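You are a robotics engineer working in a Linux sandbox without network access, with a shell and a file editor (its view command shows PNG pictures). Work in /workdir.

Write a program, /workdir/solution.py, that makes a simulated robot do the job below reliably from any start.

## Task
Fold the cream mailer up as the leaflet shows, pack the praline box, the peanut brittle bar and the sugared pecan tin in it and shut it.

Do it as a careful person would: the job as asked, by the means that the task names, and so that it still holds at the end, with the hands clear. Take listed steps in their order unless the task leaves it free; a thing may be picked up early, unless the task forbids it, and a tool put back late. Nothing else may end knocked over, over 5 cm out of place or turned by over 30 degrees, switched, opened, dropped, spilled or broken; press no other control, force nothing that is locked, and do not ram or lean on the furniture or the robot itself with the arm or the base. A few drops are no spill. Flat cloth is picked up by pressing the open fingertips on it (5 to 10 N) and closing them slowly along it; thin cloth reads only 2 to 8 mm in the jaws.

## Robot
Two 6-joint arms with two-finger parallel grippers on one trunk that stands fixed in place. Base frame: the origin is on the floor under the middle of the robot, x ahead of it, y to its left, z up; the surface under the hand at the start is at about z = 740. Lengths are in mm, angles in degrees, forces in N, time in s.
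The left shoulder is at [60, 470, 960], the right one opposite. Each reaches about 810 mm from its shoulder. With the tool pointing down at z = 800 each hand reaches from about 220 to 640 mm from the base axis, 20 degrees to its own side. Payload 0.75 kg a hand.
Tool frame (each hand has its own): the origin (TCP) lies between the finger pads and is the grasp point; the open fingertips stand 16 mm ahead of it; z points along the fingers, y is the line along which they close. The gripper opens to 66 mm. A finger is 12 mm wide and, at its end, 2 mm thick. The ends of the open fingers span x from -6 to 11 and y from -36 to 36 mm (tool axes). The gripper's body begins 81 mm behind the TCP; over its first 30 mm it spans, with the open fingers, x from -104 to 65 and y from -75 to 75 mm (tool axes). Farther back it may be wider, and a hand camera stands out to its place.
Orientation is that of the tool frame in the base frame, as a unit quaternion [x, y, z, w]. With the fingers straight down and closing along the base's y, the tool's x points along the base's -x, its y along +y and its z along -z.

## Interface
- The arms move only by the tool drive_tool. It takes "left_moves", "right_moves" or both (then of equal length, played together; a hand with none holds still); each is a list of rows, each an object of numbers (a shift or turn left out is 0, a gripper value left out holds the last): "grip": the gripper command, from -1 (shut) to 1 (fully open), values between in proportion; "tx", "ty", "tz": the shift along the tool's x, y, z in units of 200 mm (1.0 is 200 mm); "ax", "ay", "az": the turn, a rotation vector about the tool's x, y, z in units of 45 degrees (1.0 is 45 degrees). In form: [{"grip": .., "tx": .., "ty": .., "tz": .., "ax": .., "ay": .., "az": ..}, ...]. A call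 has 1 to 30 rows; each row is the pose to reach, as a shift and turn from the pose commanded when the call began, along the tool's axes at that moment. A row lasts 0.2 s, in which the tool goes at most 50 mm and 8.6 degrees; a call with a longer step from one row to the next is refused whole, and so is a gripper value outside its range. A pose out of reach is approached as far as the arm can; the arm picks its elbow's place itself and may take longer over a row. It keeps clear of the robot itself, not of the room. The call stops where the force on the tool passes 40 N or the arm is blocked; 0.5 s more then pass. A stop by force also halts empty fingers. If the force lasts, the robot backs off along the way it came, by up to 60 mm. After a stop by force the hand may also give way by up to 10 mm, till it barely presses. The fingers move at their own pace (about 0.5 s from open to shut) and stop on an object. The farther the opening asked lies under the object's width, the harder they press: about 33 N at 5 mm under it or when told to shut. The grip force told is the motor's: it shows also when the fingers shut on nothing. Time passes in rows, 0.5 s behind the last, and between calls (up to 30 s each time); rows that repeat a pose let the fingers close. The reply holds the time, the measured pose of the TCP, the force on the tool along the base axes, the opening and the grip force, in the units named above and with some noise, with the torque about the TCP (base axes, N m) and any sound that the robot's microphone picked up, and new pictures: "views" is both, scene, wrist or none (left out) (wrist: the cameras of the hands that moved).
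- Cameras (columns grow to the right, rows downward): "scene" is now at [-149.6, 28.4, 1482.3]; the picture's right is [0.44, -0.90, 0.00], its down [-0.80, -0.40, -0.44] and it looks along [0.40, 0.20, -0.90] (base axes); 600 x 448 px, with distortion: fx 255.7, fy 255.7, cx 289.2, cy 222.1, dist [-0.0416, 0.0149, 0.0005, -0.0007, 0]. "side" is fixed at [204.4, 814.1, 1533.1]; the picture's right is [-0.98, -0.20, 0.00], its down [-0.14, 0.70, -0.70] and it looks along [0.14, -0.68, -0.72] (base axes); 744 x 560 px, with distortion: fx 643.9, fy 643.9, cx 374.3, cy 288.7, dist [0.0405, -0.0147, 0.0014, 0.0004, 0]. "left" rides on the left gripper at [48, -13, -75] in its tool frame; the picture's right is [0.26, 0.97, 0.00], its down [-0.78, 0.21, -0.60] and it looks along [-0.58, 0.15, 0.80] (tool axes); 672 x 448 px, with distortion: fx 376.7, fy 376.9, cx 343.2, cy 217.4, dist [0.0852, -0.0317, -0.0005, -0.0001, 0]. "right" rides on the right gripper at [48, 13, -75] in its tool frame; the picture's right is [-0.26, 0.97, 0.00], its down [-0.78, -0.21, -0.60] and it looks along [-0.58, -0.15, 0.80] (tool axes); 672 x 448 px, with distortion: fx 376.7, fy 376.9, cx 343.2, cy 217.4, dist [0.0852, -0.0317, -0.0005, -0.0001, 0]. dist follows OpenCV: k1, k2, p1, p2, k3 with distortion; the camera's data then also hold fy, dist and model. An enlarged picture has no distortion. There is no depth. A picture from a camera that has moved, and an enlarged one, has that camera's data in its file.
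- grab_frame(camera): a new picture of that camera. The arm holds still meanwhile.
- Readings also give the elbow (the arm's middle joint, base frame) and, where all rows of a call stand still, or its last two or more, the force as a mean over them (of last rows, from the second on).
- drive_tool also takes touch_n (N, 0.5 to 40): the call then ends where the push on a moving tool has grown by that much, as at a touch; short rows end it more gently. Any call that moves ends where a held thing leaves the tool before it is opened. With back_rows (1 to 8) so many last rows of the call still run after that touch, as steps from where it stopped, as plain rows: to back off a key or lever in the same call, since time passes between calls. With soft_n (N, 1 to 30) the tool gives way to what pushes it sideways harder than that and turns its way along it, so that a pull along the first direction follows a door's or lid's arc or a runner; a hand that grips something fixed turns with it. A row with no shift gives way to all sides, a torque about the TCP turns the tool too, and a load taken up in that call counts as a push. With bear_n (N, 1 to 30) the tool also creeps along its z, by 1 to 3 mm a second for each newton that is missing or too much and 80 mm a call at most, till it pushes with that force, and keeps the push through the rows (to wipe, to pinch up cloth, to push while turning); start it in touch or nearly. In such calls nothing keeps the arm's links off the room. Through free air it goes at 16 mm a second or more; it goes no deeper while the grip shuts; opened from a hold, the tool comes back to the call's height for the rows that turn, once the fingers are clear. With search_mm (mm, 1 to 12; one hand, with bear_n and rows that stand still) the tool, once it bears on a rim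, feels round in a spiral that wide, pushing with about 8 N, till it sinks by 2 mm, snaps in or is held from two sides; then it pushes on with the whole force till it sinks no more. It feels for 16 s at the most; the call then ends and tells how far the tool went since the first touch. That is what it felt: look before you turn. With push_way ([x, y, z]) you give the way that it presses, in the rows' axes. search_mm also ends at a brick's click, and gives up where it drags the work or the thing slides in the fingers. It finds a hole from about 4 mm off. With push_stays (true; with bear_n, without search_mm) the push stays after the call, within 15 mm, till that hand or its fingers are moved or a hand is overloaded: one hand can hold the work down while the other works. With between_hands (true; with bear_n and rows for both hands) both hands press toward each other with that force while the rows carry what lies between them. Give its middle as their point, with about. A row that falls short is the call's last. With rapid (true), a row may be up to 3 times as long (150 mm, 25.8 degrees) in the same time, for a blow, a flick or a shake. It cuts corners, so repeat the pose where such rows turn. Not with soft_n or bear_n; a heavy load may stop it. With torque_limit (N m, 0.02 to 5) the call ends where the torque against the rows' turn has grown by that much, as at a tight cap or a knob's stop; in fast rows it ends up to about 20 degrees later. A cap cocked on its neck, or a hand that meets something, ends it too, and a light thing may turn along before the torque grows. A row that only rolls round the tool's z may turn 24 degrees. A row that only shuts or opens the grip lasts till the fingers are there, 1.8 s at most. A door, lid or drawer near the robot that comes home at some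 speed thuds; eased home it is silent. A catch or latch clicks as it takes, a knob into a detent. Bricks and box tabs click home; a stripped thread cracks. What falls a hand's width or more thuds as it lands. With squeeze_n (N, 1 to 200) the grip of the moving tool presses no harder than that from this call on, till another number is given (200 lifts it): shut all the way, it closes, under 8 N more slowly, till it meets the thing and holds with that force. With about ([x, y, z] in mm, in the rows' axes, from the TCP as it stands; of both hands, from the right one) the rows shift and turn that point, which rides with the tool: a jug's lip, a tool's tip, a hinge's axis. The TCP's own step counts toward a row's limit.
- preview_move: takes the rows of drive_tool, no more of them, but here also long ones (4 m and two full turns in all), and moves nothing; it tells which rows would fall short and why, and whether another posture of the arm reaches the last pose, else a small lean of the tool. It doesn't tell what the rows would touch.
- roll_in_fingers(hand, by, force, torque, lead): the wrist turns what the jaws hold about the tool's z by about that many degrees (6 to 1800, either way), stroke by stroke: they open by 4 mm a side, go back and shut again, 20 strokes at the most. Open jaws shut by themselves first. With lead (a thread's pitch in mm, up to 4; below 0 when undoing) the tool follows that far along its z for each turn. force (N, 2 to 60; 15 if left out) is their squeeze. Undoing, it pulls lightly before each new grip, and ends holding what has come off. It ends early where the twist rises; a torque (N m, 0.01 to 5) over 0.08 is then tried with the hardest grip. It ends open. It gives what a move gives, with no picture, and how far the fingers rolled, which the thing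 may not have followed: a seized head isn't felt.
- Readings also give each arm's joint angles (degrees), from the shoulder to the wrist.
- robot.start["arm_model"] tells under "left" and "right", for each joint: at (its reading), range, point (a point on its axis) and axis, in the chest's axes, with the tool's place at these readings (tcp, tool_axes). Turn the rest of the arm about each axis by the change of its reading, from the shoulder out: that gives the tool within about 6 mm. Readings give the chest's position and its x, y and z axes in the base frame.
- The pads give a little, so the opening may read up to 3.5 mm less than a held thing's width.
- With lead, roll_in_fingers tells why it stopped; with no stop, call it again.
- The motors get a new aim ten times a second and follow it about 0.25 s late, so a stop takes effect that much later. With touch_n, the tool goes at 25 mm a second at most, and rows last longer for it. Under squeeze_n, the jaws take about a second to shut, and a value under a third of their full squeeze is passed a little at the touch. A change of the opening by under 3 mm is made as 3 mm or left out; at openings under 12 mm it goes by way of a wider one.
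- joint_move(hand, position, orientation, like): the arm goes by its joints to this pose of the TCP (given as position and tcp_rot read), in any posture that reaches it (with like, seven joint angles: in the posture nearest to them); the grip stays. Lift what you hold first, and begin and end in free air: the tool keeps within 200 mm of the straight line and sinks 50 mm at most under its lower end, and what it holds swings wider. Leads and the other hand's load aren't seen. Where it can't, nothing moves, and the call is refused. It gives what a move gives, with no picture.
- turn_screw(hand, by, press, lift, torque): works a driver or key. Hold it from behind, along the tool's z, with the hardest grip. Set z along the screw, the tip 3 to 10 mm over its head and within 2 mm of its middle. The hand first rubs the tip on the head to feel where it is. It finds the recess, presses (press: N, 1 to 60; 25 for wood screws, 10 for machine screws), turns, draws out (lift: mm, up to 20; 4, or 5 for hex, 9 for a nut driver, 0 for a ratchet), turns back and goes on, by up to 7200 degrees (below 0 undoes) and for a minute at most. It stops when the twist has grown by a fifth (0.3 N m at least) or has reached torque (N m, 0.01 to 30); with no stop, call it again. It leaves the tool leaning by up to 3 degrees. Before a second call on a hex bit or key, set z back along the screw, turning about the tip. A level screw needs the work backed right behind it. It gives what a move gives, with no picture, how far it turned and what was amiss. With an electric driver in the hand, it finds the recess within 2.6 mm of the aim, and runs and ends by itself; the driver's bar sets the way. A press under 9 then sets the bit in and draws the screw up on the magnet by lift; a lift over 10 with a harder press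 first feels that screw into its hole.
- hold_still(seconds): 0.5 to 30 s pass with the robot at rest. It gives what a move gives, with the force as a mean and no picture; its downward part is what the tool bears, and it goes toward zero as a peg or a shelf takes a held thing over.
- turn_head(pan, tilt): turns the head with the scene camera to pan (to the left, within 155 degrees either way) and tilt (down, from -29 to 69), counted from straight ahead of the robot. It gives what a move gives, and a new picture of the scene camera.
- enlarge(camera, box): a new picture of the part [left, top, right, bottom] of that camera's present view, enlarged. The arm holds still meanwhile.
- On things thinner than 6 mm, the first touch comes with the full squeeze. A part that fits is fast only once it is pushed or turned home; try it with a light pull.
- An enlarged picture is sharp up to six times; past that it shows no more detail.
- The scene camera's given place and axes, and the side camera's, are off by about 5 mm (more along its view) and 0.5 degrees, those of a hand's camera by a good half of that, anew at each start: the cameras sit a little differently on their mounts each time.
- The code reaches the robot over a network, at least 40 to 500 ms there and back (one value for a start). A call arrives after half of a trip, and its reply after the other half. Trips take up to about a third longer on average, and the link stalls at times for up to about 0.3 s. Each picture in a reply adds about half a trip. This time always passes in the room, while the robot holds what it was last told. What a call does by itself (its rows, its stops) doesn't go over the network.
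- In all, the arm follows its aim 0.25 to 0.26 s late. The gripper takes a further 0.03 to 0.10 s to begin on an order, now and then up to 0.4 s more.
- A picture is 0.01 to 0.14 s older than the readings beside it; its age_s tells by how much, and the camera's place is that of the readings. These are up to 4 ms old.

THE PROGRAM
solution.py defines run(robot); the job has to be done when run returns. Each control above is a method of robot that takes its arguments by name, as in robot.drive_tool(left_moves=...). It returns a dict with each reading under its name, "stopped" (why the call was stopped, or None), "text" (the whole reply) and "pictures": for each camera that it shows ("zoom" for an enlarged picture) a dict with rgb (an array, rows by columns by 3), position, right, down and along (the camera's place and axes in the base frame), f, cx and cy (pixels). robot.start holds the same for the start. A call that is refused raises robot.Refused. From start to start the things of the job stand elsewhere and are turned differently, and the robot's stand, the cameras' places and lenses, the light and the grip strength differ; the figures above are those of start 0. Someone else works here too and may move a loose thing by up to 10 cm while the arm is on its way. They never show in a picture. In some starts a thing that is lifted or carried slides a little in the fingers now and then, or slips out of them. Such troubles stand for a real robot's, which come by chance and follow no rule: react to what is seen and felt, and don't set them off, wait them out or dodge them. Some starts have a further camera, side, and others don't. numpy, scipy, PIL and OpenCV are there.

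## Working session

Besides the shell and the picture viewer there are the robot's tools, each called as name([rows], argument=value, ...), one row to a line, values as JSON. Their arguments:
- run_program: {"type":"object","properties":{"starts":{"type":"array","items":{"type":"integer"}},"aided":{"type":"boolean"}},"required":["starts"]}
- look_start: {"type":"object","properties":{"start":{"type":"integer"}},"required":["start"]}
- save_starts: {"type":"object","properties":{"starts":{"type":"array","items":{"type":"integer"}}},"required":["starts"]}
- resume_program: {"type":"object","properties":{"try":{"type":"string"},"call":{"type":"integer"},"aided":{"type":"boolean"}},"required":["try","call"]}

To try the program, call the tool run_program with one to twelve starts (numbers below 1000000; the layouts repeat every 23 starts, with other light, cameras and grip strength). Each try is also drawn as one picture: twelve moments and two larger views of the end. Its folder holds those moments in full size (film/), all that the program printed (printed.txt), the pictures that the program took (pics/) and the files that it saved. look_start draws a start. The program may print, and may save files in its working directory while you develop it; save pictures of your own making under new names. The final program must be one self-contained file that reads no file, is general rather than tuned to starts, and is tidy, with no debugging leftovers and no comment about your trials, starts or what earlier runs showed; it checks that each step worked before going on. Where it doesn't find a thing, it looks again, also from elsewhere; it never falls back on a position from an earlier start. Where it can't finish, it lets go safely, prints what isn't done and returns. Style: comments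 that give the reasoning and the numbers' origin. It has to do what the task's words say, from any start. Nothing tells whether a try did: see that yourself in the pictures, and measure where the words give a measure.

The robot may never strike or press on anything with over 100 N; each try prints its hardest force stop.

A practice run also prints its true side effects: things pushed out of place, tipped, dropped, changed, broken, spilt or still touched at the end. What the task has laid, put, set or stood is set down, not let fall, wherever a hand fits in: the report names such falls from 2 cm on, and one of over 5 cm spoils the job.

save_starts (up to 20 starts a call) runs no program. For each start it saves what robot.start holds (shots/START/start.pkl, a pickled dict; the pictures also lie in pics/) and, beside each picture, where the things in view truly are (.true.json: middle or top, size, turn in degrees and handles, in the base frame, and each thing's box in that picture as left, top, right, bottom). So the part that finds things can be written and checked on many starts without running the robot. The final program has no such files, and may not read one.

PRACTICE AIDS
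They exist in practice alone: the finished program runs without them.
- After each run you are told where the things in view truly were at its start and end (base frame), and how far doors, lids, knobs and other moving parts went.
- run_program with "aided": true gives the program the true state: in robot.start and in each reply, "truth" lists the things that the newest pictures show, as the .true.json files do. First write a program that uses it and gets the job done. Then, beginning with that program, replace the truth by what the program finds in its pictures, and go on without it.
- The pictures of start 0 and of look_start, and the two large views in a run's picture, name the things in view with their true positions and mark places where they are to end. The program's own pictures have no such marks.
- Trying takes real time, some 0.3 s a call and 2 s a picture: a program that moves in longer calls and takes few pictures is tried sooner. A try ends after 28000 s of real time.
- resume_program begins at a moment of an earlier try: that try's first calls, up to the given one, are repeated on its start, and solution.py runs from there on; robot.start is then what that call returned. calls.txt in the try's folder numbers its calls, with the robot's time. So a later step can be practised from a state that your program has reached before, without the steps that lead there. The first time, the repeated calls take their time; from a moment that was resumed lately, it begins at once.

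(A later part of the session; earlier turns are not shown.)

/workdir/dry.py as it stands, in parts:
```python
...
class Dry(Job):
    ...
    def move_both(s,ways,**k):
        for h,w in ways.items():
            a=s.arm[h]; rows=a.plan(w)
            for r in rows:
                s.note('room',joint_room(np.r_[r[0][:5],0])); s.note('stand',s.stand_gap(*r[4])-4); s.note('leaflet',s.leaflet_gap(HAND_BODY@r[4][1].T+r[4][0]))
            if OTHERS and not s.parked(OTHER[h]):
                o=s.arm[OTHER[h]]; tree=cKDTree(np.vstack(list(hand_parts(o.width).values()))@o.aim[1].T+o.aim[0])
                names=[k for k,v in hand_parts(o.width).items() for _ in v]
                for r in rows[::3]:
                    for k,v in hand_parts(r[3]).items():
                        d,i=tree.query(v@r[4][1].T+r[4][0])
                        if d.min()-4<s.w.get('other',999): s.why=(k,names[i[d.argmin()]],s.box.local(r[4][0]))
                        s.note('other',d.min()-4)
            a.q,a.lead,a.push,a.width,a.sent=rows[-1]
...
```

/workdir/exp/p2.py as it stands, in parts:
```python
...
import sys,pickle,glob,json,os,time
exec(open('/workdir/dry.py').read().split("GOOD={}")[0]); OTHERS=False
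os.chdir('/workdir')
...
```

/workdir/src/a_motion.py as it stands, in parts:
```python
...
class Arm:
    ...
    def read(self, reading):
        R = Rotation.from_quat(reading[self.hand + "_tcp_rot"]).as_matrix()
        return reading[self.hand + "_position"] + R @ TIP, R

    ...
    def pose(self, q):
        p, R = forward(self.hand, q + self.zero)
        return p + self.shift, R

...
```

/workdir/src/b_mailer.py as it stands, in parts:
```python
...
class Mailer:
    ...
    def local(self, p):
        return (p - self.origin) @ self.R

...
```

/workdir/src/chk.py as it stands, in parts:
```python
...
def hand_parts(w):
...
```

View /workdir/tmp/a.png

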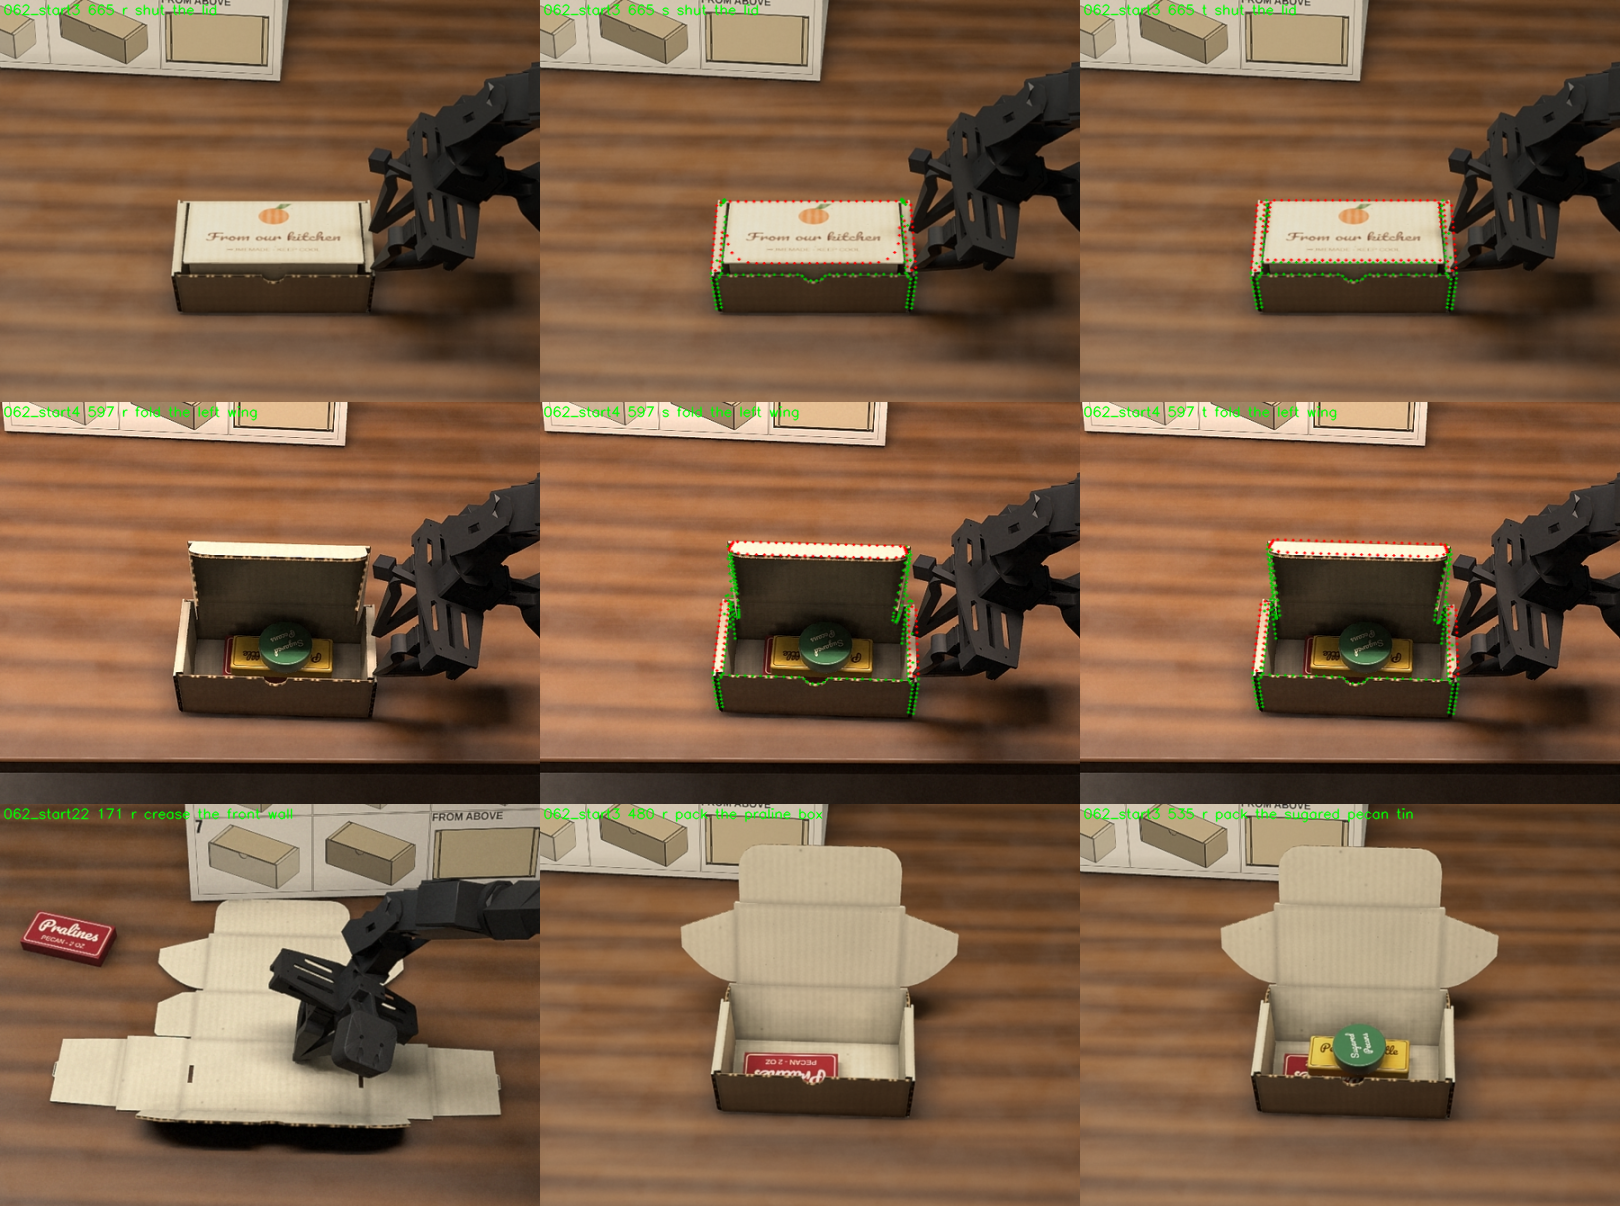

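```bash
cd /workdir; for s in 13 8 4; do awk '/== .*lock the/{p=1;c=0} p&&/roll_side|feel_down|press|SEE|lift_off/{c++; if(c==1||c>4)print} /SEE/{p=0}' runs/062_start$s/log.txt | cut -c1-130 | grep -E "\| +[a-zA-Z]|SEE|press"; echo; done
cat > exp/low.py <<'E'
import sys; sys.argv=sys.argv[:1]
src=open('/workdir/dry.py').read()
src=src.replace("            for r in rows:\n","""            for r in rows:
                P=np.vstack([v for k,v in hand_parts(r[3]).items()]); p,R=a.pose(r[0]); P=s.box.local(P@R.T+p); P=P[(P[:,2]<26)&((abs(P[:,0])>225)|(abs(P[:,1]-70)>180))]
                if len(P): LOW.setdefault(s.what,[]).append(P)
""").replace("        s.w={}\n","        s.w={}; s.what=what\n")
LOW={}; exec(src)
for k,v in LOW.items(): v=np.vstack(v); print(k,v.min(0),v.max(0))
E
python exp/low.py
```

```text
  #335 roll_side R 85,-18,26 e-6,-0,5 w18 | ri=23 rT=89 rfe=89 ro=84 rbe=87 ri=84 ro=89 rT=83
  #347 roll_side R 92,-19,25 e1,-1,0 w30 | ri=102
  #351 feel_down R 85,-19,65 e0,-0,1 w0 | heard: click rT=80 ri=99
  #355 press R 84,-18,65 e0,0,-0 w0 |
  #361 SEE q0.99 [376.3   1.8] -91.6 ro90 rT97 ri82 ERR [-1.1  0.8] -0.0 rT+15 ri-16 rfe-4 rbe-7 (1s)
  #419 roll_side L -85,-17,28 e6,1,7 w18 | lT=90 li=12 lfe=90 lo=90 lbe=90 mailer[372  2  2 -93  0] li=82 lT=84
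  #429 roll_side L -91,-19,27 e-0,-1,-0 w8 | li=105 lT=75
  #435 feel_down L -86,-19,66 e-0,0,2 w0 | lT=79 li=100
  #437 feel_down L -85,-18,65 e1,0,5 w0 | heard: click
  #439 press L -86,-19,65 e-1,-0,0 w0 |
  #445 SEE q0.99 [373.9   4.7] -91.6 lo90 lT96 li82 ERR [-1.3  0.4] 0.1 lT+16 li-16 lbe-10 (1s)

  #315 roll_side R 88,-18,26 e-3,-0,6 w13 | ri=17 rT=92 rfe=89 ro=85 rbe=87 ri=104 ro=90 rT=70 rbe=89
  #323 roll_side R 92,-18,26 e1,-0,-1 w8 | heard: click
  #327 roll_side R 92,-19,26 e-0,-0,-0 w30 | ri=98
  #331 SEE q0.93 [381.7  -3.8] -90.1 ro90 rT98 ri81 ERR [-1.3 -0. ] -0.1 rT+16 ri-17 rbe-6 (2s)
  #391 roll_side L -85,-17,27 e6,1,6 w17 | lT=89 li=12 lfe=89 lo=90 lbe=89 li=88 lT=81
  #401 roll_side L -90,-18,26 e-0,-1,-0 w8 | mailer[378 -1  2 -90  0]
  #403 roll_side L -92,-18,26 e-2,-1,-0 w30 | li=103
  #407 feel_down L -86,-19,66 e-1,-1,2 w0 | heard: click lT=81 li=99
  #409 feel_down L -85,-20,65 e0,-1,5 w0 | lT=85 li=95
  #411 press L -86,-20,65 e-1,-0,-0 w0 |
  #417 SEE q0.92 [381.6  -1.1] -89.9 lo90 lT92 li87 ERR [-1.5 -0.3] 0.1 li-6 lbe-5 (2s)

  #271 roll_side R 86,-17,27 e-5,1,6 w15 | rT=90 ri=11 rfe=89 ro=89 rbe=89 ri=94 rT=76
  #279 roll_side R 91,-18,27 e1,-1,-2 w8 | ri=108 rT=73
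  #283 roll_side R 92,-19,26 e1,-0,-0 w30 | ri=105
  #287 feel_down R 85,-19,65 e-1,-0,1 w0 | rT=78 ri=101
  #289 feel_down R 84,-21,62 e-1,-3,2 w0 | heard: click rT=81
  #293 press R 83,-21,59 e0,-0,-0 w0 |
  #299 SEE q1.00 [368.7  -4. ] -91.6 ro90 rT100 ri78 rbe86 ERR [-1.1  0.4] -0.1 rT+20 ri-20 (1s)
  #357 roll_side L -86,-17,27 e5,1,7 w18 | lT=91 li=11 lfe=89 lo=90 lbe=89 li=80 lT=86
  #371 roll_side L -91,-17,37 e2,2,8 w30 | li=103
  #377 press L -85,-19,76 e-1,-3,2 w0 |
  #385 press L -89,-22,69 e-5,-5,-5 w0 |
  #393 press L -90,-24,66 e-5,-6,-8 w0 | lT=80 li=100
  #395 lift_off L -86,-21,84 e4,2,10 w0 | heard: click
  #399 SEE q0.99 [368.   -1.6] -91.6 lo90 lT97 li81 ERR [-0.9 -0.1] 0.1 lT+19 li-18 lbe-4 (2s)

373 0 -90 0
    crease the front wall {'other': 12} ('dummy', 'dummy', array([17., 22., 88.]))
    fold the front wall up {'other': 7} ('f+1', 'rail', array([-15.,  -9.,  84.]))
crease the back wall [ -29. -132.   -0.] [  -1. -110.   26.]
fold the back wall up [-310.  141.   22.] [-226.  142.   26.]
fold the left back ear in [-292.  -15.   19.] [-226.   88.   26.]
fold the left front ear in [-285.  -77.   23.] [-226.   23.   26.]
fold the right back ear in [226. -15.  19.] [292.  88.  26.]
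fold the right front ear in [226. -77.  23.] [285.  23.  26.]
crease the right side [225. -36.  -1.] [249.  -8.  26.]
raise the right side [225. -33.  11.] [243. -10.  26.]
crease the left side [-249.  -36.   -1.] [-225.   -8.   26.]
raise the left side [-243.  -33.   11.] [-225.  -10.   26.]
```

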